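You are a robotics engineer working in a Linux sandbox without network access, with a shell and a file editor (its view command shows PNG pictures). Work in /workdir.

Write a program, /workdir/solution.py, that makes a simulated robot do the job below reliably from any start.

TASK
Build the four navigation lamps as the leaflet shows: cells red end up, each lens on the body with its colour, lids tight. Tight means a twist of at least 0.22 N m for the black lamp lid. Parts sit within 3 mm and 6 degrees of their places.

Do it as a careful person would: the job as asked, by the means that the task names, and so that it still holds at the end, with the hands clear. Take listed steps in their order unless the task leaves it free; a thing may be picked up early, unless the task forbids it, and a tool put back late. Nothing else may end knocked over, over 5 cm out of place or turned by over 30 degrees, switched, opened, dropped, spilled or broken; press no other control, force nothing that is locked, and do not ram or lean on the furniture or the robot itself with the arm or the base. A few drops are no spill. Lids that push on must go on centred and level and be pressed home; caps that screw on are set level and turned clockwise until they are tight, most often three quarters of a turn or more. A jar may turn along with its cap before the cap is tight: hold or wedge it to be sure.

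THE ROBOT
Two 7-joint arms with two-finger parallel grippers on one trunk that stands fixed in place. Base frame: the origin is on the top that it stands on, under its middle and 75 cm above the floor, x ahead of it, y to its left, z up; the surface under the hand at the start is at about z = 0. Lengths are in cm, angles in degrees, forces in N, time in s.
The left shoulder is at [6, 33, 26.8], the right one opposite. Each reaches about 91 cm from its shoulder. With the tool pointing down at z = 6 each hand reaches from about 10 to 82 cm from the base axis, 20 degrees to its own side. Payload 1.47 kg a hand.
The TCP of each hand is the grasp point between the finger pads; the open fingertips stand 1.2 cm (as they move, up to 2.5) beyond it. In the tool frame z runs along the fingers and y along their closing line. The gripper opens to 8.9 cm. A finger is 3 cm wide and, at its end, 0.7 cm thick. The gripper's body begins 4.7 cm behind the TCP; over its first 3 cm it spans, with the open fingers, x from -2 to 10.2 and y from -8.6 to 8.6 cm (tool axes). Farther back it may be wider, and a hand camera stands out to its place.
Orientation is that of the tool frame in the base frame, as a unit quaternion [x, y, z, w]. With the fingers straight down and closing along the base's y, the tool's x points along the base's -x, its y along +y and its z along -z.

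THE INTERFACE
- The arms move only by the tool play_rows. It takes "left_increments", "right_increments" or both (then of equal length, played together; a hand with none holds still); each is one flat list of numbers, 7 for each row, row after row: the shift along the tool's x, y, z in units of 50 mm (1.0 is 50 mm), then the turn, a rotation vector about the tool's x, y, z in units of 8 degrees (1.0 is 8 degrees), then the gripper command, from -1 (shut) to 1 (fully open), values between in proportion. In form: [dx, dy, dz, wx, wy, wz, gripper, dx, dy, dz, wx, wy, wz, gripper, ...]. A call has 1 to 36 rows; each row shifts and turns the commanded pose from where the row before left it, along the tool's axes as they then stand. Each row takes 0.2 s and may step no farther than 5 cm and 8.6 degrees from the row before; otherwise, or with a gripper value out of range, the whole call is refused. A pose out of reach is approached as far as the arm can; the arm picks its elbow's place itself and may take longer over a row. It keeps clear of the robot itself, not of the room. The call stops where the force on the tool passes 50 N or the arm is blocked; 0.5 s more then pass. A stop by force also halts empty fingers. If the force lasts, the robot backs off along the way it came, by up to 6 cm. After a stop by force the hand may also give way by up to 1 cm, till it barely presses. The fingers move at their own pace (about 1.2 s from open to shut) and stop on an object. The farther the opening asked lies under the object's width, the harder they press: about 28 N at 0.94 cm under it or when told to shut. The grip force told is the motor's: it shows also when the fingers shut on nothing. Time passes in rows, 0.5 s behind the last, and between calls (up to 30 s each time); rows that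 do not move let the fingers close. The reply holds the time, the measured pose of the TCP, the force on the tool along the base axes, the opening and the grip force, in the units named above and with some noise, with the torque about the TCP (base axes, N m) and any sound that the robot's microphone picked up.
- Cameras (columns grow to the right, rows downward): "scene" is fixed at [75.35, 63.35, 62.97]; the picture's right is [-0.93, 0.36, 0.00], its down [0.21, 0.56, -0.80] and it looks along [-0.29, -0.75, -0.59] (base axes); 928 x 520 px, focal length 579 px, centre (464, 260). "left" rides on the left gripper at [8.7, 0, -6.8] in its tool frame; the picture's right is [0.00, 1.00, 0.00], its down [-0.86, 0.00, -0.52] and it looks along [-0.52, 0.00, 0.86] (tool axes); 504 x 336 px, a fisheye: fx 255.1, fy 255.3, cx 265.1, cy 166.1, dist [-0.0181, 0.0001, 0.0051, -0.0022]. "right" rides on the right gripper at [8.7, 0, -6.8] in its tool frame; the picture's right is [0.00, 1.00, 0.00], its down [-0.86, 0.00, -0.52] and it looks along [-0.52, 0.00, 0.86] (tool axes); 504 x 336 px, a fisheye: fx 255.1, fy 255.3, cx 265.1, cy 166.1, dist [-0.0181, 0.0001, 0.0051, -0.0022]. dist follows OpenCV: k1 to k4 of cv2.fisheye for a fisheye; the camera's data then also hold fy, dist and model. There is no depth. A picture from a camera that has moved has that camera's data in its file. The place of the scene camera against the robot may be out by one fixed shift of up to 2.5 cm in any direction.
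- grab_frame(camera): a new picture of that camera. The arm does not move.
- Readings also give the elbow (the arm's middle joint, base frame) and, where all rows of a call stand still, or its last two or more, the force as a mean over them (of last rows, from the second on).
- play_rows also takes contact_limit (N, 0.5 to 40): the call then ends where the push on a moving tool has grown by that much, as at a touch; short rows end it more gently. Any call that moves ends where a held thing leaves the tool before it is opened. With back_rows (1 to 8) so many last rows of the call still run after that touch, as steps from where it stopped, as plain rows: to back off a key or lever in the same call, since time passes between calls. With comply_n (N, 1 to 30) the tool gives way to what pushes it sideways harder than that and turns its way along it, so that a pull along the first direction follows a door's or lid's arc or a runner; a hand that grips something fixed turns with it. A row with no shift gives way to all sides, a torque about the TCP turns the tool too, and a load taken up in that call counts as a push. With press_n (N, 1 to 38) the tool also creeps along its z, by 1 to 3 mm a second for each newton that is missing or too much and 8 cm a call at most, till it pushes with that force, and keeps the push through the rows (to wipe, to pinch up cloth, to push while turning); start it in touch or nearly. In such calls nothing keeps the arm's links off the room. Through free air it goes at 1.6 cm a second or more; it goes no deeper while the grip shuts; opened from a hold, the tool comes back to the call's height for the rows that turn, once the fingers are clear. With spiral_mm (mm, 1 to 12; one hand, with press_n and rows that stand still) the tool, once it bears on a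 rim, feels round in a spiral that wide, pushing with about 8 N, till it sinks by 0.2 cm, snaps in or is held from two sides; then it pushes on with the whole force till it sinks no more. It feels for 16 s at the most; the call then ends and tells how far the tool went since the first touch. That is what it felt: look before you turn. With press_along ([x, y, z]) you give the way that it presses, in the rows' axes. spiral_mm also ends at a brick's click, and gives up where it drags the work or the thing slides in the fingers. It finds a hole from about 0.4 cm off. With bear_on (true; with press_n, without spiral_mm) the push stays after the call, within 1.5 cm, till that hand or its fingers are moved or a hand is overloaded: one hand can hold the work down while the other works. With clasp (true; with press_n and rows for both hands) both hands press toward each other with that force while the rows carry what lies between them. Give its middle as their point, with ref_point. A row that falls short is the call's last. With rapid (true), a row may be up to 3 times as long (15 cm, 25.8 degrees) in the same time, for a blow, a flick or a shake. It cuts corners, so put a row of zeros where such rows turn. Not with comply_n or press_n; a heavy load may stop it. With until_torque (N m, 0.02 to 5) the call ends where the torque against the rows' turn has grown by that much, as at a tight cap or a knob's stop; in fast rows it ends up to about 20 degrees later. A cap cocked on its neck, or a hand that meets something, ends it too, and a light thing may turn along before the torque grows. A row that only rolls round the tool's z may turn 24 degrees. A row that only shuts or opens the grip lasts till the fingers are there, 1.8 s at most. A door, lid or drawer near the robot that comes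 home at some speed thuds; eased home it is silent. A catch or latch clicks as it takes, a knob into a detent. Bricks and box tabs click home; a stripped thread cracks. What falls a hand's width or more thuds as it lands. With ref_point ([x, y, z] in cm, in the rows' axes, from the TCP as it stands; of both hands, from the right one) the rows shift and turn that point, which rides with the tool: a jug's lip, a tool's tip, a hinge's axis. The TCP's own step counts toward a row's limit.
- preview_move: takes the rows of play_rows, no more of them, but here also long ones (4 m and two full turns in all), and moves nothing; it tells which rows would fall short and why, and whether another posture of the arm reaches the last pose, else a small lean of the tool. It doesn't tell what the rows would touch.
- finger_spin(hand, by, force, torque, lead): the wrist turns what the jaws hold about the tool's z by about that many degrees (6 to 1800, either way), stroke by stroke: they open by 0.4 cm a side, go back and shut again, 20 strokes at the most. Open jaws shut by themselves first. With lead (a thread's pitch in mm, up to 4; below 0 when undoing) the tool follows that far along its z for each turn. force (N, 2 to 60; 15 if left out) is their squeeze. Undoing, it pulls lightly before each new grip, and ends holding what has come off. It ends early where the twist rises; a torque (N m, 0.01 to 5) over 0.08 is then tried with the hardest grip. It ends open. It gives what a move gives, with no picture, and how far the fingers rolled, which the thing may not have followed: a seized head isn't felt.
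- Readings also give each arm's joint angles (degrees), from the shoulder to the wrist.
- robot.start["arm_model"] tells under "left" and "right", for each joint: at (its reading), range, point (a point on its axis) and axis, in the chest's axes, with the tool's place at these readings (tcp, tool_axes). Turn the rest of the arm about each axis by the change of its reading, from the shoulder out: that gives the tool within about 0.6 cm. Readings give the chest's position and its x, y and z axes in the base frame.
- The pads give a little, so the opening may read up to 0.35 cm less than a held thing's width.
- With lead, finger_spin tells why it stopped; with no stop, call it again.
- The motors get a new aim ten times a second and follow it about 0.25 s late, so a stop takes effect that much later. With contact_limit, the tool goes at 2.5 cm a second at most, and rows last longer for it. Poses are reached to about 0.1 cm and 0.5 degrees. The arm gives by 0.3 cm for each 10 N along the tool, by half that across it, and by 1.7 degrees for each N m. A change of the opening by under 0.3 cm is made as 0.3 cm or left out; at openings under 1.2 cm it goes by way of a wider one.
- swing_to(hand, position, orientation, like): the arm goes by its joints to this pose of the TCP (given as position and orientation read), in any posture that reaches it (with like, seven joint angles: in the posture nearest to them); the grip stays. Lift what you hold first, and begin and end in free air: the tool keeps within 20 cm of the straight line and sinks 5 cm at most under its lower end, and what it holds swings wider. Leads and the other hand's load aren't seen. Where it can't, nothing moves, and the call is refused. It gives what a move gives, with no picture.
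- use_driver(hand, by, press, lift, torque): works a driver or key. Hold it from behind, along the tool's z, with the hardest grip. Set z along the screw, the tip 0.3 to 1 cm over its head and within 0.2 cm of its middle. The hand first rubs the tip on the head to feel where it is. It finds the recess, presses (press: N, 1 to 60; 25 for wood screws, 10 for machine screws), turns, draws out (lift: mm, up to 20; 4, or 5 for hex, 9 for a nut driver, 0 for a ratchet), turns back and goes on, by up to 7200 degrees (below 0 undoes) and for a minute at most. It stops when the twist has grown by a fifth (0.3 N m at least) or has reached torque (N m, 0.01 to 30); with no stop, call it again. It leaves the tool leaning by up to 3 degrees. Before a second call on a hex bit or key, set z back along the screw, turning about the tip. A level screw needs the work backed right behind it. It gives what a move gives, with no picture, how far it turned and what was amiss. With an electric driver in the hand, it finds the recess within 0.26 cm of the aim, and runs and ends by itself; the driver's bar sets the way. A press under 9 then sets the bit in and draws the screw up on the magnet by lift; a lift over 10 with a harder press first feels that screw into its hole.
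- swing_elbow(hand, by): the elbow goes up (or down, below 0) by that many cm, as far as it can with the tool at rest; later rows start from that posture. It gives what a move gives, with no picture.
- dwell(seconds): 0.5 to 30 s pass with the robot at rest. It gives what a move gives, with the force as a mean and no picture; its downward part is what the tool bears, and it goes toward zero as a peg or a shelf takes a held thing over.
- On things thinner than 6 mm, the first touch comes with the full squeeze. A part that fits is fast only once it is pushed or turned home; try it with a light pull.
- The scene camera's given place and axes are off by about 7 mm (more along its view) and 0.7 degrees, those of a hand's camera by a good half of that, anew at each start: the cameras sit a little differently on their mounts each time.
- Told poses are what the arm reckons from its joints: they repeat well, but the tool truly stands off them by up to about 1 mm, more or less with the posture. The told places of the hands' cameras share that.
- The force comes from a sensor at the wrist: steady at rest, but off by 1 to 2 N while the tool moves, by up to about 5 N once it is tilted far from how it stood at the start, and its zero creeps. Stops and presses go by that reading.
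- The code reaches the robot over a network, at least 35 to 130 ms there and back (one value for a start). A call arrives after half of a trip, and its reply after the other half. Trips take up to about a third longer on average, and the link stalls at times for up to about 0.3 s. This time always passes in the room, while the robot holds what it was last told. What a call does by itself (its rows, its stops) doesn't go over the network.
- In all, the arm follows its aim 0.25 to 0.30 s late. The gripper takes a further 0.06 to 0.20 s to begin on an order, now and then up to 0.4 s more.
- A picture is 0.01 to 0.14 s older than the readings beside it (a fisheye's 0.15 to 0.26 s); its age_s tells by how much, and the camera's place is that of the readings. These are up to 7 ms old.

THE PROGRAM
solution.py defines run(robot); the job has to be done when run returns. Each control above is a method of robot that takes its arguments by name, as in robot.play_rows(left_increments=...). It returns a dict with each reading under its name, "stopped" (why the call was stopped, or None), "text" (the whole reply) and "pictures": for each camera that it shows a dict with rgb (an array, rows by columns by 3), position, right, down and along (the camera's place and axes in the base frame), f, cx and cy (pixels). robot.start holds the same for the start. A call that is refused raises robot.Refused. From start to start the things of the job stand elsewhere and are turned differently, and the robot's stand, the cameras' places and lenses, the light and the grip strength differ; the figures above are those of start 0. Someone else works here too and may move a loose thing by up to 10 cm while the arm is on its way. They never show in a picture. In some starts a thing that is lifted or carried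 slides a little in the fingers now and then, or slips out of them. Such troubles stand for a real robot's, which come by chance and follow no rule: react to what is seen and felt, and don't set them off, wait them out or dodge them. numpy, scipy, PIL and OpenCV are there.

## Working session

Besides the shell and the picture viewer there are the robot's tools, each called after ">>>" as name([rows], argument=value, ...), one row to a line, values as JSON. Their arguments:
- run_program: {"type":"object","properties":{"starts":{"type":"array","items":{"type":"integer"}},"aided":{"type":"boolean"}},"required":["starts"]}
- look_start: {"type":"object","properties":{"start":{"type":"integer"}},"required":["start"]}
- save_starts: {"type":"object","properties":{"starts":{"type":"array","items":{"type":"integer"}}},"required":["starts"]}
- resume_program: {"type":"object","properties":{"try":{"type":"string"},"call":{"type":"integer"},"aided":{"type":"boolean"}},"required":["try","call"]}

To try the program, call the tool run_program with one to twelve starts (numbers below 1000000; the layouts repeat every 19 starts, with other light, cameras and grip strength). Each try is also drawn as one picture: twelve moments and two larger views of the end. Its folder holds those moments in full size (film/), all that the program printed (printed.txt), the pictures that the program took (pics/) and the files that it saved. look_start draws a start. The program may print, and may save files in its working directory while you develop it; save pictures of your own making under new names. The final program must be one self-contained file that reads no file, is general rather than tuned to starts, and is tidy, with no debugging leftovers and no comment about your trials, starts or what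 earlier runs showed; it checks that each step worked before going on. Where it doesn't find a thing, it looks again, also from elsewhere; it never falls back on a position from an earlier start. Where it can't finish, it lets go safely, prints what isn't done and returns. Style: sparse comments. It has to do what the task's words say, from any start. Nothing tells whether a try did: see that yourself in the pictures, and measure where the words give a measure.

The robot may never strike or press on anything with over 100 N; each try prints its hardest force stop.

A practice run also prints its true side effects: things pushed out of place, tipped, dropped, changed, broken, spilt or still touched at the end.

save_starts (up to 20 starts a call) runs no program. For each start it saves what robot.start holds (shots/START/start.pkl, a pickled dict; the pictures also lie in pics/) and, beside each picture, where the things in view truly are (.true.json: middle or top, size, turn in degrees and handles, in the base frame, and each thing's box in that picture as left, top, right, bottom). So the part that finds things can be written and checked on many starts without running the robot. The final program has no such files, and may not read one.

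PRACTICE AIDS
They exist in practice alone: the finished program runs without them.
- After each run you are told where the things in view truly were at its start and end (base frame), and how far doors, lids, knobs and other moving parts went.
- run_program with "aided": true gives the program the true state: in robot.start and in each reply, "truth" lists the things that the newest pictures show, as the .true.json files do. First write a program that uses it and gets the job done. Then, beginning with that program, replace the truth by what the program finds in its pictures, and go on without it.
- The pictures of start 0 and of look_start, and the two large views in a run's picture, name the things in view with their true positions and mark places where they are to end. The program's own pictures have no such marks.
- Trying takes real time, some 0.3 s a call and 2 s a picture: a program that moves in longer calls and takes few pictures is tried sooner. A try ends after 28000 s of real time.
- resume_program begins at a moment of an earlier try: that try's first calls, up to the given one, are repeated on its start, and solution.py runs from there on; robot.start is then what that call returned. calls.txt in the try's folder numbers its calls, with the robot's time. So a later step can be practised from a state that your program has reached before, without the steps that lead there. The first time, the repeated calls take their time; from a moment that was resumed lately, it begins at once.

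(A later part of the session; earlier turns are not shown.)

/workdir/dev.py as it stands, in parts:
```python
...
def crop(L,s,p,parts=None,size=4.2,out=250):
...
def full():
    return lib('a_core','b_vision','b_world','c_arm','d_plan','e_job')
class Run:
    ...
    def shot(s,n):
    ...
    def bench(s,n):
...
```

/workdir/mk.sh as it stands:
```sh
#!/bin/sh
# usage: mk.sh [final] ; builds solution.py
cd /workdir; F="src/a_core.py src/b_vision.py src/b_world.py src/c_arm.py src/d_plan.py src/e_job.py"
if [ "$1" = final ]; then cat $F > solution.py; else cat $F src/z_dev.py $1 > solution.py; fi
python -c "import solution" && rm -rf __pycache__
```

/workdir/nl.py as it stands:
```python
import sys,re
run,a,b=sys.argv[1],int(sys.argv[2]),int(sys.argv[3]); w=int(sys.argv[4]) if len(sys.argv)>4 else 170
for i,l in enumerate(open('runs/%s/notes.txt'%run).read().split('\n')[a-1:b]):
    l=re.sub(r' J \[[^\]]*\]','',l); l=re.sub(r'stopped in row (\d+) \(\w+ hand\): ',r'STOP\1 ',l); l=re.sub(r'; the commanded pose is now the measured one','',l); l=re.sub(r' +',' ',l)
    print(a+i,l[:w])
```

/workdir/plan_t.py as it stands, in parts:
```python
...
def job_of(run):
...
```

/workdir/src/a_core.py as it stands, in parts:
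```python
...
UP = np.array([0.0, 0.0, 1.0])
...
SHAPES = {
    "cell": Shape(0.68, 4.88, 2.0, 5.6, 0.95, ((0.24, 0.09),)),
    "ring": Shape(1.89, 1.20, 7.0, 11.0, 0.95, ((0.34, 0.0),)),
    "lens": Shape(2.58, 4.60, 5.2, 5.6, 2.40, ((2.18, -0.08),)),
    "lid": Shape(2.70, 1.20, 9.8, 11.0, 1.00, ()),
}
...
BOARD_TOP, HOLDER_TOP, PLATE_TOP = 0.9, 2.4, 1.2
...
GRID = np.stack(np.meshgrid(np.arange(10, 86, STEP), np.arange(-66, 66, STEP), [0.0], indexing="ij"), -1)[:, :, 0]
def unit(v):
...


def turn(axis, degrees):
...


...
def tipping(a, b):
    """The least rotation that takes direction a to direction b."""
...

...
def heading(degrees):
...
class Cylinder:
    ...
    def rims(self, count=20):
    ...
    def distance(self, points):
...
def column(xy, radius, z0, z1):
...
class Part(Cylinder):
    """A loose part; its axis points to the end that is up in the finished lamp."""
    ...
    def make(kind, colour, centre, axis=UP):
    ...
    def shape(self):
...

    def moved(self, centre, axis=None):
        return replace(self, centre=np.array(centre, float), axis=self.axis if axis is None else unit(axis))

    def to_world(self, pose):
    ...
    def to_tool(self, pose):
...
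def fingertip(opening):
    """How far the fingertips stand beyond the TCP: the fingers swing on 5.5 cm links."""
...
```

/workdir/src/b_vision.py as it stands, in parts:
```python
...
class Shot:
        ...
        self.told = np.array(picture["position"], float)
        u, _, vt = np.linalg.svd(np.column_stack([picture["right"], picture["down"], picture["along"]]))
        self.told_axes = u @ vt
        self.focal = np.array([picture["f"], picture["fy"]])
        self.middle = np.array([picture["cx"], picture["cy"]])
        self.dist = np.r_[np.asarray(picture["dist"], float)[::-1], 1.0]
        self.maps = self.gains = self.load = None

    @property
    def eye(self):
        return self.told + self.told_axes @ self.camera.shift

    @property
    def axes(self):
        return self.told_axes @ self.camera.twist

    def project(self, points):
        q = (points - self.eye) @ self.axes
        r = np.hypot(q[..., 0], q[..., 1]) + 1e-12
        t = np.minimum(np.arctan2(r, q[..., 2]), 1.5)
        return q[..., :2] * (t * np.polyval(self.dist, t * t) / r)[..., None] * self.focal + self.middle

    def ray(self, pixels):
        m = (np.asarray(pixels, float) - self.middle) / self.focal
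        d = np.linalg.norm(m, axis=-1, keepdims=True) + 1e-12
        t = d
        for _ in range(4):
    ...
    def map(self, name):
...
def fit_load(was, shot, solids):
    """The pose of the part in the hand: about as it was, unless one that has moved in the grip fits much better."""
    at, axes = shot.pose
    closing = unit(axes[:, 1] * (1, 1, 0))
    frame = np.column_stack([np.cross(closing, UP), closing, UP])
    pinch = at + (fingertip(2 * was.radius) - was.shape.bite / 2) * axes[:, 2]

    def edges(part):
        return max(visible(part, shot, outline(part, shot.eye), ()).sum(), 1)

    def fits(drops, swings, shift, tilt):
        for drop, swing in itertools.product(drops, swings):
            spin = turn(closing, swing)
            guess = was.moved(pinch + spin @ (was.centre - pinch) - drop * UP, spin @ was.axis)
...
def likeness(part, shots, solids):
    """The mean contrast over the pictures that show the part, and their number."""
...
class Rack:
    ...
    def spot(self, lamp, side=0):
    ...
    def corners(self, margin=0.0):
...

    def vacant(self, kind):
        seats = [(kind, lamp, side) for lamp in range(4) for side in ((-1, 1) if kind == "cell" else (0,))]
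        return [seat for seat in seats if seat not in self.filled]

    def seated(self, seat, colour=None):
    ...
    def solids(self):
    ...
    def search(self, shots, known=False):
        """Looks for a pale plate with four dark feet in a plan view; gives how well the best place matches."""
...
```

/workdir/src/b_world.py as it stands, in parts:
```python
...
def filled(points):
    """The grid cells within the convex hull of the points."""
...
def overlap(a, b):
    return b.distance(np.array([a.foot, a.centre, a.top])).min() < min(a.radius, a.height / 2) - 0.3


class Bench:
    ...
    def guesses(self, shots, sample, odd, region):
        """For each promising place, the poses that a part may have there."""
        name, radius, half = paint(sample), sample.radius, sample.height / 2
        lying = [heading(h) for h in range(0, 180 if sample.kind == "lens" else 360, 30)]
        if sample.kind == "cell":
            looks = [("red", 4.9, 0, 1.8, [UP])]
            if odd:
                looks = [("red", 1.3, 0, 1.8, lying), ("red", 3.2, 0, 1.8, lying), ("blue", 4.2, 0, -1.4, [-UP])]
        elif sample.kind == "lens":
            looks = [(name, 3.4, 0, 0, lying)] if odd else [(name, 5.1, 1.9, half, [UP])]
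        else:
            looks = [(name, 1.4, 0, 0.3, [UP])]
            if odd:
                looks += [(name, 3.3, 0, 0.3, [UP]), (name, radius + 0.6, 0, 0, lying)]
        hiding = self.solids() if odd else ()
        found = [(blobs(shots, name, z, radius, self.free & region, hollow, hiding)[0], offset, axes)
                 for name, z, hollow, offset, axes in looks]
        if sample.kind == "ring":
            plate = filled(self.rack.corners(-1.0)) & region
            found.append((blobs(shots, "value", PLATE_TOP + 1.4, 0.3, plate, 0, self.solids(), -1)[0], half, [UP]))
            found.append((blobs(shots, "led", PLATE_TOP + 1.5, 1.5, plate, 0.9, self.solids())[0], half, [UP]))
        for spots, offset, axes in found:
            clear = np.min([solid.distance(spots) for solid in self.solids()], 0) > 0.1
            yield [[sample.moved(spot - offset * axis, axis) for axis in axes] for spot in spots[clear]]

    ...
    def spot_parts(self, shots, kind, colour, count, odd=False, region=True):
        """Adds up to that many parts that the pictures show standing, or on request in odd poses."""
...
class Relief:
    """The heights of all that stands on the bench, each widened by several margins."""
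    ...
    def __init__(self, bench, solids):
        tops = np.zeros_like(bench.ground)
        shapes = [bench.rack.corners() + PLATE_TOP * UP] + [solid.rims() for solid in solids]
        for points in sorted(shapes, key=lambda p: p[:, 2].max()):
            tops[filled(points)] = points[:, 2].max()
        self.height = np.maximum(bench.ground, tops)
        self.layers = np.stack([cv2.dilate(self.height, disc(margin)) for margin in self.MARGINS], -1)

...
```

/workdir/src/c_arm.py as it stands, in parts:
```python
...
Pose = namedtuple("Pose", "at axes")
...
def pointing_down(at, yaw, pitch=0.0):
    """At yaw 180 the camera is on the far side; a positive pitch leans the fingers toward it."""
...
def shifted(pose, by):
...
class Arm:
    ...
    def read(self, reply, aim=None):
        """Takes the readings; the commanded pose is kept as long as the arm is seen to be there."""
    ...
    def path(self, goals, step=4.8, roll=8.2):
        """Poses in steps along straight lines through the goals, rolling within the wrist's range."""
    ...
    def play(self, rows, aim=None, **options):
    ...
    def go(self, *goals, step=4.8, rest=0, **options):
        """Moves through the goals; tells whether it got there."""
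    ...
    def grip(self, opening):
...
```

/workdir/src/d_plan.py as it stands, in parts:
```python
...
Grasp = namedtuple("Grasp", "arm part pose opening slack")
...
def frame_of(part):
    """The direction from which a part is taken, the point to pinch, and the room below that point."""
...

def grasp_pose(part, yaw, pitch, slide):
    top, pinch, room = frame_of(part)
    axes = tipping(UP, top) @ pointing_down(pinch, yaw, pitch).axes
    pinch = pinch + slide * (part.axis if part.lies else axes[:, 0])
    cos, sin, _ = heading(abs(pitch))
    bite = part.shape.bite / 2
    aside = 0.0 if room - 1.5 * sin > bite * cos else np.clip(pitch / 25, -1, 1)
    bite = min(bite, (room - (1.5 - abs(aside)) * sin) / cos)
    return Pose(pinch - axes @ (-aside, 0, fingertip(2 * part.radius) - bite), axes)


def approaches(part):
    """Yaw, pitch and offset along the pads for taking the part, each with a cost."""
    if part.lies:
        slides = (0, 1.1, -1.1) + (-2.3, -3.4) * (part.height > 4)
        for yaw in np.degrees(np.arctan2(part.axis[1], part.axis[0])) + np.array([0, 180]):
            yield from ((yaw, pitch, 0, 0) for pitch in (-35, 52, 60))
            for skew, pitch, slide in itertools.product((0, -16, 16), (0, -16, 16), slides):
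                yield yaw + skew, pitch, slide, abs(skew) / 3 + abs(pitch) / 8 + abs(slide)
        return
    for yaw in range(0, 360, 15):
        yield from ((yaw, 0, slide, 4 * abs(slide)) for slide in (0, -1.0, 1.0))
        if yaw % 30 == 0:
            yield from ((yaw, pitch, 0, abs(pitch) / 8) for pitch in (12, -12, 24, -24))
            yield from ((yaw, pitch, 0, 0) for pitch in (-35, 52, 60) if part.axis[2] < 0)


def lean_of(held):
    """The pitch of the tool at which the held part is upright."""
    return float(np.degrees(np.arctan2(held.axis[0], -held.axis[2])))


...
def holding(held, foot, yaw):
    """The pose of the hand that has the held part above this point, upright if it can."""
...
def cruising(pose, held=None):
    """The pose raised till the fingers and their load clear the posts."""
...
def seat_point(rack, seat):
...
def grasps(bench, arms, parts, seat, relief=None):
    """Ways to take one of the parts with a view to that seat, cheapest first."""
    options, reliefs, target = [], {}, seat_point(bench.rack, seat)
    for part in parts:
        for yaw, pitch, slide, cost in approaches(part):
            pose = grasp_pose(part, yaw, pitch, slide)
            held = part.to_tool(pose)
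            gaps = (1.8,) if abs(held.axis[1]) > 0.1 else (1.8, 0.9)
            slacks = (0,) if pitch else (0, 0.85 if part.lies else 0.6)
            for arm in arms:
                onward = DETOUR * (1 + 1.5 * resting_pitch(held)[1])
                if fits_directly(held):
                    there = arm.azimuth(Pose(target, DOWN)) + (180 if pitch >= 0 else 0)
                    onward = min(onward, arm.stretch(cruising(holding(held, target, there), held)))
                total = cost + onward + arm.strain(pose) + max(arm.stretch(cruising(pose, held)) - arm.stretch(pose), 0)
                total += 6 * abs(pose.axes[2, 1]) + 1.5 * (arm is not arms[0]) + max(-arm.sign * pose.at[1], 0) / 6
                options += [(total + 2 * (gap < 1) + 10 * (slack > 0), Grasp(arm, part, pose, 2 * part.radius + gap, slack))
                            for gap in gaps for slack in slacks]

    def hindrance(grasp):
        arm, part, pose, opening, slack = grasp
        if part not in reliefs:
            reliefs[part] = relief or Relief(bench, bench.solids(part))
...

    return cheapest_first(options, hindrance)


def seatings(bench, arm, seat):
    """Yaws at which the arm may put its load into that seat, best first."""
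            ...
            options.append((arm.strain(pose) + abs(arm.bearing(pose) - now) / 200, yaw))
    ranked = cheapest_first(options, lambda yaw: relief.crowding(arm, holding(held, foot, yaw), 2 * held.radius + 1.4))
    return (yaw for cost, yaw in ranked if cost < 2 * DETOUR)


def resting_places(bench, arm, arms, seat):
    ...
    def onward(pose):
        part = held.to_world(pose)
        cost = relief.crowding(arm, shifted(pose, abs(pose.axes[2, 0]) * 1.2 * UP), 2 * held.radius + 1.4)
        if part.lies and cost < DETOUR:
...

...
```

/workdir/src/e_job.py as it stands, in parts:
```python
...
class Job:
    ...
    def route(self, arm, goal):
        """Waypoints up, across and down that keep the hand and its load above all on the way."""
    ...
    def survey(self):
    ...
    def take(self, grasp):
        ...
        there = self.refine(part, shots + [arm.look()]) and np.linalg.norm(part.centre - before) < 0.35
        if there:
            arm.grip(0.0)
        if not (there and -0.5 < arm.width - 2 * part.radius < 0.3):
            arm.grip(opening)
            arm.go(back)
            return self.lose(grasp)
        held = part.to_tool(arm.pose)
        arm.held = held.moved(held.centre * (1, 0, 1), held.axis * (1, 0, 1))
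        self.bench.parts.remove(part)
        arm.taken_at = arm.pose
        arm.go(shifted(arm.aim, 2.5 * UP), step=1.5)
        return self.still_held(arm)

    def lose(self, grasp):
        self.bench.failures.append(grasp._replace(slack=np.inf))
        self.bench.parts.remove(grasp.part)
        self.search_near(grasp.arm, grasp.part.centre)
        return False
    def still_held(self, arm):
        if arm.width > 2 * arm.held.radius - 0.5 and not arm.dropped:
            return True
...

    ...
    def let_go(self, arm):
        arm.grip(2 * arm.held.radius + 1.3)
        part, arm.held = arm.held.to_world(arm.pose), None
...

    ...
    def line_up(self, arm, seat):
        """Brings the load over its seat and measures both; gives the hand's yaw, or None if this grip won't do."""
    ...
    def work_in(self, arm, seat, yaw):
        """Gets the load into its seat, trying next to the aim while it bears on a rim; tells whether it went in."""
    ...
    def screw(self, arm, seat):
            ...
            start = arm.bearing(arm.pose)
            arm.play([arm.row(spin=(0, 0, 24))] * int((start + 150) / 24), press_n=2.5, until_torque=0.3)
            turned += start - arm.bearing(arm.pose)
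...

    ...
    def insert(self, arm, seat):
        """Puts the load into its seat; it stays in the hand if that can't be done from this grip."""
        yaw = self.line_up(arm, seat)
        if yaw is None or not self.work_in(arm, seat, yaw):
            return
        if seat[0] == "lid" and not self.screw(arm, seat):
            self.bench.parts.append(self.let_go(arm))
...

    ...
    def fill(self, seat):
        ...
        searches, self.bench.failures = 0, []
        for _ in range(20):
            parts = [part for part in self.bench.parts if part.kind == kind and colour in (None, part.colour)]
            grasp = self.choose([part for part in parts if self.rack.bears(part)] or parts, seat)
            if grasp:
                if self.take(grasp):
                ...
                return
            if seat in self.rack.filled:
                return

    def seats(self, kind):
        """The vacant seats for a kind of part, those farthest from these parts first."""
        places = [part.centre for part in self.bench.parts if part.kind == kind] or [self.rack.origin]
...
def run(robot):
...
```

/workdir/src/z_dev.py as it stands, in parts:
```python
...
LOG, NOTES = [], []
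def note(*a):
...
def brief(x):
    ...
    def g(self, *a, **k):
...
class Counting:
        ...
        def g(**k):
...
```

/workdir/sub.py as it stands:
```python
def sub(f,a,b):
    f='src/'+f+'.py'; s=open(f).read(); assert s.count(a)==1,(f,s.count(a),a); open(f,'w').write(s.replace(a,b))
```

```bash
cd /workdir && cat > miss2_t.py <<'EOF'
import sys,re; from dev import *
L=full(); np.set_printoptions(precision=2,suppress=True,linewidth=150)
def shots_in(R,a,b):
    T=open(R.run+'/notes.txt').read().split('\n')[a-1:b]; return [int(m.group(1)) for l in T for m in [re.search(r'#\d+ shot(\d+)',l)] if m]
def probe(run,a,b,kind,colour,at):
    R=Run(L,run); ns=shots_in(R,a,b); shots=[R.shot(n) for n in ns]; B=R.bench(ns[-1]); at=np.array(at)
    B.parts=[p for p in B.parts if np.linalg.norm(p.centre-at)>1.5]
    print(run,ns); ex=B.examine
    def examine(g,sh,so):
        s,p=ex(g,sh,so)
        if np.linalg.norm(g.centre-at)<5: print('  guess',g.centre,g.axis,len(sh),'->',p.centre,p.axis,'%.2f'%s,L.likeness(p,sh,so),[o.radius for o in so if L.overlap(p,o)])
        return s,p
    B.examine=examine; n=len(B.parts)
    for odd in (False,True): B.spot_parts(shots,kind,colour,1,odd,np.linalg.norm(L.GRID[...,:2]-at[:2],axis=-1)<24)
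    print('  found',[p.centre for p in B.parts[n:]])
if __name__=='__main__':
    probe('029_start200',502,509,'cell','blue',(50.6,-8.8,1.6))
    probe('029_start200',510,549,'cell','blue',(50.6,-8.8,1.6))
    probe('029_start214',417,429,'cell','blue',(54.1,8.7,1.9))
    probe('029_start214',374,416,'cell','blue',(54.1,8.7,1.9))
EOF
python miss2_t.py; grep -n -A12 DROPPED runs/029_start214/notes.txt | grep -E "parts|search" | cut -c1-50,400-700
```

```text
029_start200 [80, 81, 82]
  guess [ 50.  -12.    3.1] [0. 0. 1.] 3 -> [ 49.93 -11.01   2.6 ] [ 0.19 -0.07  0.98] 0.56 (0.11005602627992628, 3) []
  guess [ 49.  -10.    3.1] [0. 0. 1.] 3 -> [ 49.43 -10.29   2.45] [-0.2   0.13  0.97] 0.02 (-0.27000822462141516, 3) []
  guess [ 51.  -10.5   3.1] [0. 0. 1.] 3 -> [ 50.18 -10.55   2.76] [0.26 0.09 0.96] 0.51 (0.11818533645321923, 3) []
  guess [ 48.2 -10.5   1.3] [1. 0. 0.] 0 -> [ 48.2 -10.5   1.3] [1. 0. 0.] 0.00 (0.0, 0) [1.89]
  guess [50.9  -8.94  3.2 ] [-0.5  -0.87  0.  ] 3 -> [50.72 -8.8   1.6 ] [-0.41 -0.91  0.02] 1.93 (1.0885180989901226, 3) [1.89]
  guess [51.  -9.   2.8] [-0. -0. -1.] 3 -> [50.93 -8.94  2.75] [-0.18  0.14 -0.97] 1.08 (0.5403263544663787, 3) []
  found []
029_start200 [83, 84, 85, 86, 87, 88, 89, 90, 91, 92, 93, 94, 95, 96]
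  guess [ 51.  -10.    3.1] [0. 0. 1.] 6 -> [50.07 -9.69  0.09] [-0.02 -0.35  0.94] 0.00 (0.0, 0) []
  guess [ 50.  -13.5   3.1] [0. 0. 1.] 6 -> [ 50.1  -11.48  -0.22] [-0.07  0.4   0.91] 0.00 (0.0, 0) []
  guess [ 52.5 -12.5   3.1] [0. 0. 1.] 6 -> [ 49.82 -10.5    1.31] [0.59 0.01 0.81] 0.00 (0.0, 0) []
  guess [ 48.2 -10.5   1.3] [1. 0. 0.] 0 -> [ 48.2 -10.5   1.3] [1. 0. 0.] 0.00 (0.0, 0) [1.89]
  guess [50.9  -8.94  3.2 ] [-0.5  -0.87  0.  ] 6 -> [50.7 -8.8  1.6] [-0.41 -0.91  0.03] 1.81 (1.0645558476448058, 5) [1.89]
  guess [51.5 -7.   2.8] [-0. -0. -1.] 6 -> [51.51 -6.83 -0.13] [ 0.09  0.27 -0.96] 0.00 (0.0, 0) []
  guess [ 52.  -10.5   2.8] [-0. -0. -1.] 6 -> [ 50.71 -10.61   2.55] [-0.74 -0.19 -0.64] 0.14 (-0.24510426859681803, 6) [1.89]
  found []
029_start214 [77, 78, 79]
  guess [56.   9.5  3.1] [0. 0. 1.] 3 -> [55.52  9.32  5.32] [ 0.55 -0.22  0.81] 0.16 (-0.17298777422402056, 3) []
  guess [55.5 11.5  3.1] [0. 0. 1.] 3 -> [55.44 10.91  3.02] [-0.15  0.06  0.99] 0.24 (-0.08201196605029208, 3) []
  guess [54.   9.   3.1] [0. 0. 1.] 3 -> [54.    8.88  3.53] [-0.05  0.02  1.  ] 0.62 (0.25145072589317957, 3) []
  guess [53.2 10.5  1.3] [1. 0. 0.] 0 -> [53.2 10.5  1.3] [1. 0. 0.] 0.00 (0.0, 0) []
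  guess [54.6   8.44  3.2 ] [0.5  0.87 0.  ] 2 -> [54.23  8.73  1.89] [ 0.57  0.82 -0.03] 2.01 (1.060060328245163, 2) []
  guess [54.   8.5  2.8] [-0. -0. -1.] 3 -> [54.01  8.91  3.63] [ 0.05  0.01 -1.  ] 0.61 (0.13648470217982925, 3) []
  found [array([54.23,  8.73,  1.89])]
029_start214 [63, 64, 65, 66, 67, 68, 69, 70, 71, 72, 73, 74, 75, 76]
  guess [55.5 10.   3.1] [0. 0. 1.] 6 -> [55.17 10.1   2.59] [-0.11 -0.28  0.95] 0.52 (0.1524003286845982, 6) []
  guess [57.  12.5  3.1] [0. 0. 1.] 6 -> [55.49 10.57  1.42] [-0.03 -0.1   0.99] 0.56 (0.16682223329941429, 3) []
  guess [53.44  9.1   1.3 ] [0.87 0.5  0.  ] 1 -> [53.71  9.65  1.21] [0.59 0.81 0.02] 0.00 (1.022144815325737, 1) []
  guess [54.6   8.44  3.2 ] [0.5  0.87 0.  ] 5 -> [54.2   8.7   1.89] [ 0.56  0.83 -0.04] 1.78 (1.014531971514225, 5) []
  guess [54.5  8.5  2.8] [-0. -0. -1.] 6 -> [53.91  8.14  1.54] [-0.18 -0.25 -0.95] 0.00 (0.9298494815826416, 1) []
  guess [54.5  4.   2.8] [-0. -0. -1.] 6 -> [54.61  4.49  2.49] [ 0.06  0.12 -0.99] 0.08 (-0.2776858516037464, 5) []
  found [array([54.2 ,  8.7 ,  1.89])]
88-  >search_near (left [64.63, 12.08, 19.02])
97-parts (red lens[20.89, 35.55, 2.29]/[-0.036, 0.g[42.7, -23.99, 1.54]/[0.002, 0.014, 1.0] ring[49.2, -23.99, 1.56]/[-0.003, 0.007, 1.0] ring[49.19, -10.8, 1.53]/[-0.005, 0.005, 1.0] ring[33.82, -25.81, 0.64]/[0.015, 0.01, 1.0] cell[55.03, -26.49, 3.34]/[-0.003, 0.002, 1.0] cell[55.01, -21.49, 3.36]/[-0.001, 0.001, 1.0] cell[60.02, -21.5, 3.34]/[-0
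```

```bash
cd /workdir && python nl.py 029_start214 417 429 | sed -E 's/J \[[^]]*\]//' | cut -c1-110; python - <<'EOF'
from miss2_t import *
R=Run(L,'029_start214')
ims=[crop(L,R.shot(n),L.Part.make('cell','blue',(54.1,8.7,1.9)),[],size=14,out=330) for n in (77,78,79)]
cv2.imwrite('v/a.png',np.hstack(ims))
EOF
cat plan_t.py | head -30
```

```text
417  >search_near (left [54.2, 8.7, 1.89])
418  #229 l t381 P[54.41, 10.65, 21.97] y-97 l0 err [-0.03 -0.04 -0.03] w 8.87 F [ 0.4 -0.3 0.1] 
419  #230 shot77
420  #231 l t386 P[55.97, 7.85, 22.02] y153 l0 err [-0.02 0.05 0.02] w 8.87 F [ 0.4 -0.2 0.3] 
421  #232 shot78
422  #233 l t386 P[55.96, 7.85, 22.02] y153 l0 err [-0.03 0.05 0.02] w 8.87 F [ 0.4 -0.2 0.4] 
423 SWING [28.91 17.38 -2.39 96.05 0.56 66.42 -0.45]
424  #234 l t388 P[55.96, 7.82, 22.07] y153 l0 err [-0.03 0.02 0.07] w 8.87 F [0.6 0. 0.3] 
425  #235 l t392 P[52.78, 7.28, 21.96] y43 l0 err [ 0.03 -0.05 -0.04] w 8.87 F [0.6 0. 0.2] 
426  #236 shot79
427  >find_rack (left (shot77 shot78 shot79))
428  rack [57.69 6.75 0. ] 2.93 0.90
429 parts (red lens[20.89, 35.55, 2.29]/[-0.036, 0.003, 0.999] green lens[51.58, 26.25, 3.23]/[-0.009, 0.011, 
from det2 import *
import time,types
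st=pickle.load(open('shots/0/start.pkl','rb'))
def job_of(run):
    R=Run(L,run); table,free,sv=bench_of(R,0); b=R.bench(len(sv)); b.table,b.free=table,free
    job=L.Job(types.SimpleNamespace(start=st)); job.bench=b; job.rack=b.rack; return job
def one(run):
    job=job_of(run); b=job.bench; t=time.process_time(); o=[]
    for kind in L.SHAPES:
        for seat in job.seats(kind):
            for k in range(4):
                col=b.rack.colours[seat[1]] if kind=='lens' else None
                P=[p for p in b.parts if p.kind==kind and col in (None,p.colour)]
                c,g=next(L.grasps(b,job.arms,P,seat),(None,None))
                if g is None: return run+' '.join(o)+' NO GRASP '+kind
                a=g.arm
                if a is not job.arms[0]: job.arms.reverse()
                a.aim=g.pose; a.held=g.part.to_tool(g.pose); b.parts.remove(g.part)
                y=next(L.seatings(b,a,seat),None)
                if c>6 or g.slack: o.append('%s%s%.0f'%(kind[:2],a.side[0].upper(),c)+('/%.0f'%L.lean_of(a.held) if abs(L.lean_of(a.held))>1 else '')+'S'*(g.slack>0))
                if y is not None: b.rack.filled[seat]=g.part.colour; a.held=None; break
                p=next(L.resting_places(b,a,job.arms,seat)); q=a.held.to_world(p); b.parts.append(q); a.held=None; o.append('->(%.0f,%.0f,%s)'%(*q.centre[:2],'up' if q.axis[2]>.7 else '%.0f'%np.degrees(np.arctan2(q.axis[1],q.axis[0]))))
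    return '%s L%d %.0fs '%(run[5:],int(run.split('start')[1])%19,time.process_time()-t)+' '.join(o)
if __name__=='__main__':
    for r in Pool(2).map(one,[r for a in sys.argv[1:] for r in sorted(glob.glob('runs/%s_*'%a))]): print(r)
```

View /workdir/v/a.png

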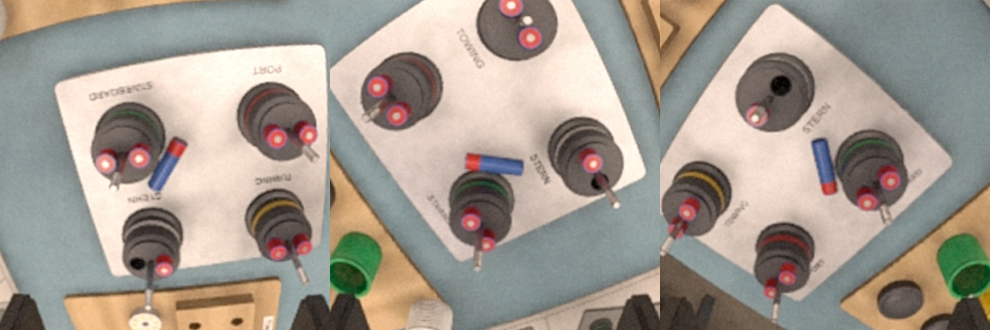

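```bash
cd /workdir && cp -r src src_029 && python - <<'EOF'
from sub import sub
# detection
sub('b_world','''    return b.distance(np.array([a.foot, a.centre, a.top])).min() < min(a.radius, a.height / 2) - 0.3''',
'''    core = np.outer((-1, 0, 1), a.axis) * (a.height / 2 - a.radius * (a.kind == "cell"))
    return b.distance(a.centre + core).min() < min(a.radius, a.height / 2) - 0.3''')
sub('b_world','''                looks = [("red", 1.3, 0, 1.8, lying), ("red", 3.2, 0, 1.8, lying), ("blue", 4.2, 0, -1.4, [-UP])]''',
'''                looks = [(end, z, 0, offset, lying) for end, offset in (("red", 1.8), ("blue", -1.7)) for z in (1.3, 2.8)]
                looks.append(("blue", 4.2, 0, -1.4, [-UP]))''')
# flange
sub('b_world','''        shapes = [bench.rack.corners() + PLATE_TOP * UP] + [solid.rims() for solid in solids]''',
'''        flanges = [column(bench.rack.spot(lamp), 2.9, PLATE_TOP, 1.8) for lamp in range(4)]
        shapes = [bench.rack.corners() + PLATE_TOP * UP] + [solid.rims() for solid in flanges + solids]''')
# span
sub('a_core','''    def moved(self, centre, axis=None):''','''    @property
    def crosswise(self):
        """For a part in the tool frame: whether the fingers are on its two ends."""
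        return abs(self.axis[1]) > 0.7

    @property
    def span(self):
        """For a part in the tool frame: its width between the fingers."""
        return self.height if self.crosswise else 2 * self.radius

    def moved(self, centre, axis=None):''')
sub('b_vision','''    pinch = at + (fingertip(2 * was.radius) - was.shape.bite / 2) * axes[:, 2]''','''    pinch = at + (fingertip(was.to_tool(shot.pose).span) - was.shape.bite / 2) * axes[:, 2]''')
sub('b_vision','''    def vacant(self, kind):''','''    def thread_under(self, part):
        """The seat of a lid that lies on a post: it has caught the thread there and can't be lifted."""
        seats = self.vacant("lid") if part.kind == "lid" and part.axis[2] > 0.95 else []
        return next((s for s in seats if np.linalg.norm(part.centre - self.seated(s, part.colour).centre) < 0.8), None)

    def vacant(self, kind):''')
sub('d_plan','''def grasp_pose(part, yaw, pitch, slide):
    top, pinch, room = frame_of(part)
    axes = tipping(UP, top) @ pointing_down(pinch, yaw, pitch).axes
    pinch = pinch + slide * (part.axis if part.lies else axes[:, 0])
''','''def grasp_pose(part, yaw, pitch, slide, roll):
    top, pinch, room = frame_of(part)
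    axes = turn(part.axis, roll) @ tipping(UP, top) @ pointing_down(pinch, yaw, pitch).axes
    held = part.to_tool(Pose(pinch, axes))
    if held.crosswise:
        pinch = part.centre + top * max(part.radius - 0.7, 0)
    pinch = pinch + slide * (part.axis if part.lies and not held.crosswise else unit(np.cross(axes[:, 1], -top)))
    room -= 0.02 * abs(roll)
''')
sub('d_plan','''fingertip(2 * part.radius) - bite), axes)''','''fingertip(held.span) - bite), axes)''')
sub('d_plan','''    """Yaw, pitch and offset along the pads for taking the part, each with a cost."""
    if part.lies:
        slides = (0, 1.1, -1.1) + (-2.3, -3.4) * (part.height > 4)
        for yaw in np.degrees(np.arctan2(part.axis[1], part.axis[0])) + np.array([0, 180]):
            yield from ((yaw, pitch, 0, 0) for pitch in (-35, 52, 60))
            for skew, pitch, slide in itertools.product((0, -16, 16), (0, -16, 16), slides):
                yield yaw + skew, pitch, slide, abs(skew) / 3 + abs(pitch) / 8 + abs(slide)
        return
    for yaw in range(0, 360, 15):
        yield from ((yaw, 0, slide, 4 * abs(slide)) for slide in (0, -1.0, 1.0))
        if yaw % 30 == 0:
            yield from ((yaw, pitch, 0, abs(pitch) / 8) for pitch in (12, -12, 24, -24))
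            yield from ((yaw, pitch, 0, 0) for pitch in (-35, 52, 60) if part.axis[2] < 0)
''','''    """Yaw, pitch, offset along the pads and roll about the part for taking it, each with a cost."""
    if part.lies:
        slides = (0, 1.1, -1.1) + (-2.3, -3.4) * (part.height > 4)
        for yaw in np.degrees(np.arctan2(part.axis[1], part.axis[0])) + np.array([0, 180]):
            yield from ((yaw, pitch, 0, 0, 0) for pitch in (-35, 52, 60))
            for skew, pitch, slide, roll in itertools.product((0, -16, 16), (0, -16, 16), slides, (0, -14, 14)):
                yield yaw + skew, pitch, slide, roll, abs(skew) / 3 + abs(pitch) / 8 + abs(slide) + abs(roll) / 5
            for pitch, slide in itertools.product((0, -20, 20, -38, 45), (0, -1, 1)):
                yield yaw + 90, pitch, slide * (0.3 if abs(pitch) > 30 else 0.9), 0, 4 + abs(pitch) / 15 + abs(slide)
        return
    for yaw in range(0, 360, 15):
        yield from ((yaw, 0, slide, 0, 4 * abs(slide)) for slide in (0, -1.0, 1.0))
        if yaw % 30 == 0:
            yield from ((yaw, pitch, 0, 0, abs(pitch) / 8) for pitch in (12, -12, 24, -24))
            yield from ((yaw, pitch, 0, 0, 0) for pitch in (-35, 52, 60) if part.axis[2] < 0)
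''')
sub('d_plan','''    return float(np.degrees(np.arctan2(held.axis[0], -held.axis[2])))''','''    return 90.0 if held.crosswise else float(np.degrees(np.arctan2(held.axis[0], -held.axis[2])))''')
sub('d_plan','''        for yaw, pitch, slide, cost in approaches(part):
            pose = grasp_pose(part, yaw, pitch, slide)
            held = part.to_tool(pose)
            gaps = (1.8,) if abs(held.axis[1]) > 0.1 else (1.8, 0.9)
            slacks = (0,) if pitch else (0, 0.85 if part.lies else 0.6)
''','''        caught = bench.rack.thread_under(part)
        for yaw, pitch, slide, roll, cost in approaches(part):
            if caught and cost:
                continue
            pose = grasp_pose(part, yaw, pitch, slide, roll)
            held = part.to_tool(pose)
            gaps = (1.8,) if 0.1 < abs(held.axis[1]) < 0.7 else (1.8, 0.9)
            slacks = (0, 0.6) if held.crosswise else (0,) if pitch or roll else (0, 0.85 if part.lies else 0.6)
''')
sub('d_plan','''Grasp(arm, part, pose, 2 * part.radius + gap, slack))''','''Grasp(arm, part, pose, held.span + gap, slack))''')
sub('d_plan','''holding(held, foot, yaw), 2 * held.radius + 1.4))''','''holding(held, foot, yaw), held.span + 1.4))''')
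sub('d_plan','''* 1.2 * UP), 2 * held.radius + 1.4)''','''* 1.2 * UP), held.span + 1.4)''')
sub('e_job','''        if there:
            arm.grip(0.0)
        if not (there and -0.5 < arm.width - 2 * part.radius < 0.3):
            arm.grip(opening)
            arm.go(back)
            return self.lose(grasp)
        held = part.to_tool(arm.pose)
        arm.held = held.moved(held.centre * (1, 0, 1), held.axis * (1, 0, 1))
        self.bench.parts.remove(part)
        arm.taken_at = arm.pose
        arm.go(shifted(arm.aim, 2.5 * UP), step=1.5)
        return self.still_held(arm)
''','''        if there:
            arm.grip(0.0)
        held, arm.taken_at = part.to_tool(arm.pose), arm.pose
        there = there and -0.5 < arm.width - held.span < 0.3
        if there and not self.rack.thread_under(part):
            arm.go(shifted(arm.aim, 2.5 * UP), step=0.5, contact_limit=8)
            if arm.stopped and not arm.dropped:
                arm.go(arm.taken_at)
                there = False
        if not there:
            arm.grip(opening)
            arm.go(back)
            return self.lose(grasp)
        arm.held = held.moved(held.centre * (1, 0, 1), held.axis * ((0, 1, 0) if held.crosswise else (1, 0, 1)))
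        self.bench.parts.remove(part)
        return self.still_held(arm)
''')
sub('e_job','''arm.width > 2 * arm.held.radius - 0.5 and''','''arm.width > arm.held.span - 0.5 and''')
sub('e_job','''arm.grip(2 * arm.held.radius + 1.3)''','''arm.grip(arm.held.span + 1.3)''')
sub('e_job','''        yaw = self.line_up(arm, seat)
        if yaw is None or not self.work_in(arm, seat, yaw):
            return
''','''        caught = self.rack.thread_under(arm.held.to_world(arm.pose))
        if caught:
            seat = caught
        else:
            yaw = self.line_up(arm, seat)
            if yaw is None or not self.work_in(arm, seat, yaw):
                return
''')
sub('e_job','''* int((start + 150) / 24), press_n''','''* max(int((start + 150) / 24), 1), press_n''')
sub('e_job','''        for _ in range(20):
            parts = [part''','''        for _ in range(20):
            if seat in self.rack.filled:
                return
            parts = [part''')
sub('e_job','''            else:
                return
            if seat in self.rack.filled:
                return
''','''            else:
                return
''')
EOF
grep -n "2 \* .*radius" src/[bcde]_*.py | cut -c1-140; cat > feas2_t.py <<'EOF'
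from plan_t import *
import collections
def one(run):
    job=job_of(run); b=job.bench; rng=np.random.default_rng(int(run.split('start')[1])); allp=list(b.parts); out=[]
    for s in b.rack.vacant('cell')[1:]: b.rack.filled[s]='blue'
    b.parts=[p for p in allp if p.kind!='cell']; seat=b.rack.vacant('cell')[0]; rel=L.Relief(b,b.solids())
    for trial in range(int(sys.argv[1])):
        while True:
            xy=b.rack.origin+np.r_[rng.normal(0,(7,12)),0]; h=rng.uniform(0,360) if rng.random()<.6 else rng.choice([0,180,90,270])+rng.normal(0,4)
            p=L.Part.make('cell','blue',xy,L.heading(h)); m=L.filled(p.rims()); z=rel.height[m]
            if z.max()-z.min()<0.05 and z.max()<2.5 and b.table[m].all():
                near=(rel.layers[...,2][m]>z.max()+.3).any()
                if near: break
        p.centre[2]=z.max()+p.drop; b.parts.append(p); t=time.process_time()
        c,g=next(L.grasps(b,job.arms,[p],seat),(None,None)); t=time.process_time()-t; b.parts.remove(p)
        where='plate' if abs(z.max()-1.2)<.01 else 'table' if z.max()<.1 else 'board'
        how='none' if g is None else ('end' if abs(p.axis@g.pose.axes[:,1])>.7 else 'side')+'S'*(g.slack>0)+('' if c<60 else '+')
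        out.append((where,how,t,np.round((p.centre-b.rack.origin)@L.turn(L.UP,b.rack.yaw),1),round(h-b.rack.yaw)%360))
    return out
if __name__=='__main__':
    A=[x for r in Pool(2).map(one,[r for a in sys.argv[2:] for r in sorted(glob.glob('runs/%s_*'%a))]) for x in r]
    for w in ('plate','table','board'): print(w,sorted(collections.Counter(x[1] for x in A if x[0]==w).items()))
    print('time',np.percentile([x[2] for x in A],[50,100]))
    print([(x[0],x[3].tolist(),x[4]) for x in A if x[1]=='none'][:12])
EOF
python feas2_t.py 20 028; mv src src_new; cp -r src_029 src; python feas2_t.py 20 028 | head -4; rm -r src; mv src_new src; python miss2_t.py | grep -E "found|1\.[5-9][0-9] \(|2\.[0-9]+ \(" | cut -c1-140
```

```text
src/e_job.py:321:            arm.grip(2 * lid.radius + 1.0)
src/e_job.py:322:            rise = lid.height - lid.bite + fingertip(2 * lid.radius) + max(0.3 - turned / 3600, 0)
plate []
table [('end', 18), ('endS', 2), ('side', 13)]
board [('end', 50), ('side', 76), ('sideS', 1)]
time [0.14 0.32]
[]
plate []
table [('none', 1), ('side', 17), ('sideS', 21), ('sideS+', 1)]
board [('none', 19), ('side', 92), ('side+', 2), ('sideS', 7)]
time [0.06 0.13]
  guess [50.9  -8.94  2.8 ] [-0.5  -0.87  0.  ] 3 -> [50.72 -8.8   1.6 ] [-0.41 -0.91  0.02] 1.93 (1.0887051582336427, 3) []
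  guess [50.65 -8.47  1.3 ] [-0.5  -0.87  0.  ] 3 -> [50.72 -8.8   1.6 ] [-0.41 -0.91  0.02] 1.93 (1.0885514577229818, 3) []
  guess [51.35 -7.53  1.3 ] [0.5  0.87 0.  ] 3 -> [50.72 -8.79  1.61] [-0.41 -0.91  0.02] 1.74 (1.0879118601481121, 3) []
  guess [50.65 -8.97  2.8 ] [-0.5  -0.87  0.  ] 3 -> [50.72 -8.8   1.6 ] [-0.41 -0.91  0.02] 1.94 (1.0886829058329266, 3) []
  found [array([50.72, -8.8 ,  1.6 ])]
  guess [50.9  -8.94  2.8 ] [-0.5  -0.87  0.  ] 6 -> [50.7 -8.8  1.6] [-0.41 -0.91  0.03] 1.81 (1.064642572402954, 5) []
  guess [50.15 -8.97  1.3 ] [-0.5  -0.87  0.  ] 6 -> [50.7  -8.79  1.65] [-0.41 -0.91  0.01] 1.73 (1.0629955329000949, 6) []
  guess [50.65 -8.97  2.8 ] [-0.5  -0.87  0.  ] 6 -> [50.7  -8.79  1.65] [-0.41 -0.91  0.01] 1.72 (1.0627832906941572, 6) []
  found [array([50.7, -8.8,  1.6])]
  guess [54.35  9.47  1.3 ] [0.5  0.87 0.  ] 3 -> [54.24  8.75  1.85] [0.57 0.82 0.01] 1.97 (1.0650803804397584, 3) []
  guess [53.65  7.53  2.8 ] [-0.5  -0.87  0.  ] 3 -> [54.24  8.75  1.85] [0.57 0.82 0.  ] 1.87 (1.0654472668965658, 3) []
  found [array([54.24,  8.75,  1.85])]
  guess [54.6   8.44  2.8 ] [0.5  0.87 0.  ] 5 -> [54.2   8.7   1.89] [ 0.56  0.83 -0.04] 1.78 (1.0146572127938271, 5) []
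  guess [54.35  9.47  1.3 ] [0.5  0.87 0.  ] 6 -> [54.23  8.73  1.84] [0.57 0.82 0.01] 1.70 (0.9125019582609335, 6) []
  guess [53.65  7.53  2.8 ] [-0.5  -0.87  0.  ] 6 -> [54.22  8.72  1.84] [0.57 0.82 0.  ] 1.65 (0.9117916236321131, 6) []
  guess [54.35  8.97  2.8 ] [0.5  0.87 0.  ] 6 -> [54.22  8.72  1.88] [ 0.57  0.82 -0.  ] 1.72 (0.9521977898975212, 6) []
  found [array([54.2 ,  8.7 ,  1.89])]
```

```bash
cd /workdir && cat > src/x_drop2.py <<'EOF'

import random
_lineup = Job.line_up
DROP = dict(rng=None, done=set(), n={}, fail=[])
def line_up(self, arm, seat):
    if DROP['rng'] is None:
        DROP['rng'] = random.Random(int(self.robot.start['pictures']['left']['rgb'].astype(int).sum()))
    rng = DROP['rng']
    yaw = next(seatings(self.bench, arm, seat), None)
    if seat not in DROP['done'] and yaw is not None:
        DROP['done'].add(seat)
        if rng.random() > (0.6 if seat[0] == 'cell' else 0.8): return _lineup(self, arm, seat)
        DROP['n'][seat[0]] = DROP['n'].get(seat[0], 0) + 1
        goal = cruising(holding(arm.held, seat_point(self.rack, seat), yaw), arm.held)
        poses = arm.path(self.route(arm, goal))
        k = len(poses) - 1 if rng.random() < 0.12 else rng.randint(1, max(len(poses) - 3, 1))
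        rows = arm.rows(poses[:k + 1]); arm.opening = 2 * arm.held.radius + 1.0
        rows += arm.rows((poses + poses[-1:] * 4)[k:k + 4])
        arm.play(rows[-36:]); arm.grip(0.0)
        note('>DROPPED', arm.held.kind, brief(arm.pose), 'seat', seat_point(self.rack, seat))
        self.still_held(arm)
        return None
    return _lineup(self, arm, seat)
Job.line_up = line_up
def build(self):
    self.survey()
    for kind in SHAPES:
        while seats := self.seats(kind):
            before = len(self.rack.filled)
            self.fill(seats[0])
            if seats[0] not in self.rack.filled and len(self.rack.filled) == before:
                left = [p for p in self.bench.parts if p.kind == kind and (kind != 'lens' or p.colour == self.rack.colours[seats[0][1]])]
                note('>FAILED', kind, brief(left)); DROP['fail'].append('%s@%d %s' % (kind, len(NOTES), brief(left[:1])))
                self.rack.filled[seats[0]] = self.rack.colours[seats[0][1]] if kind == 'lens' else dict(cell='blue', ring='white', lid='black')[kind]
                if kind == 'lens': self.rack.filled['lid', seats[0][1], 0] = 'black'
    print('drops', DROP['n'], 'failed', DROP['fail'])
Job.build = build
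EOF
./mk.sh src/x_drop2.py
```

```text
(no output)
```

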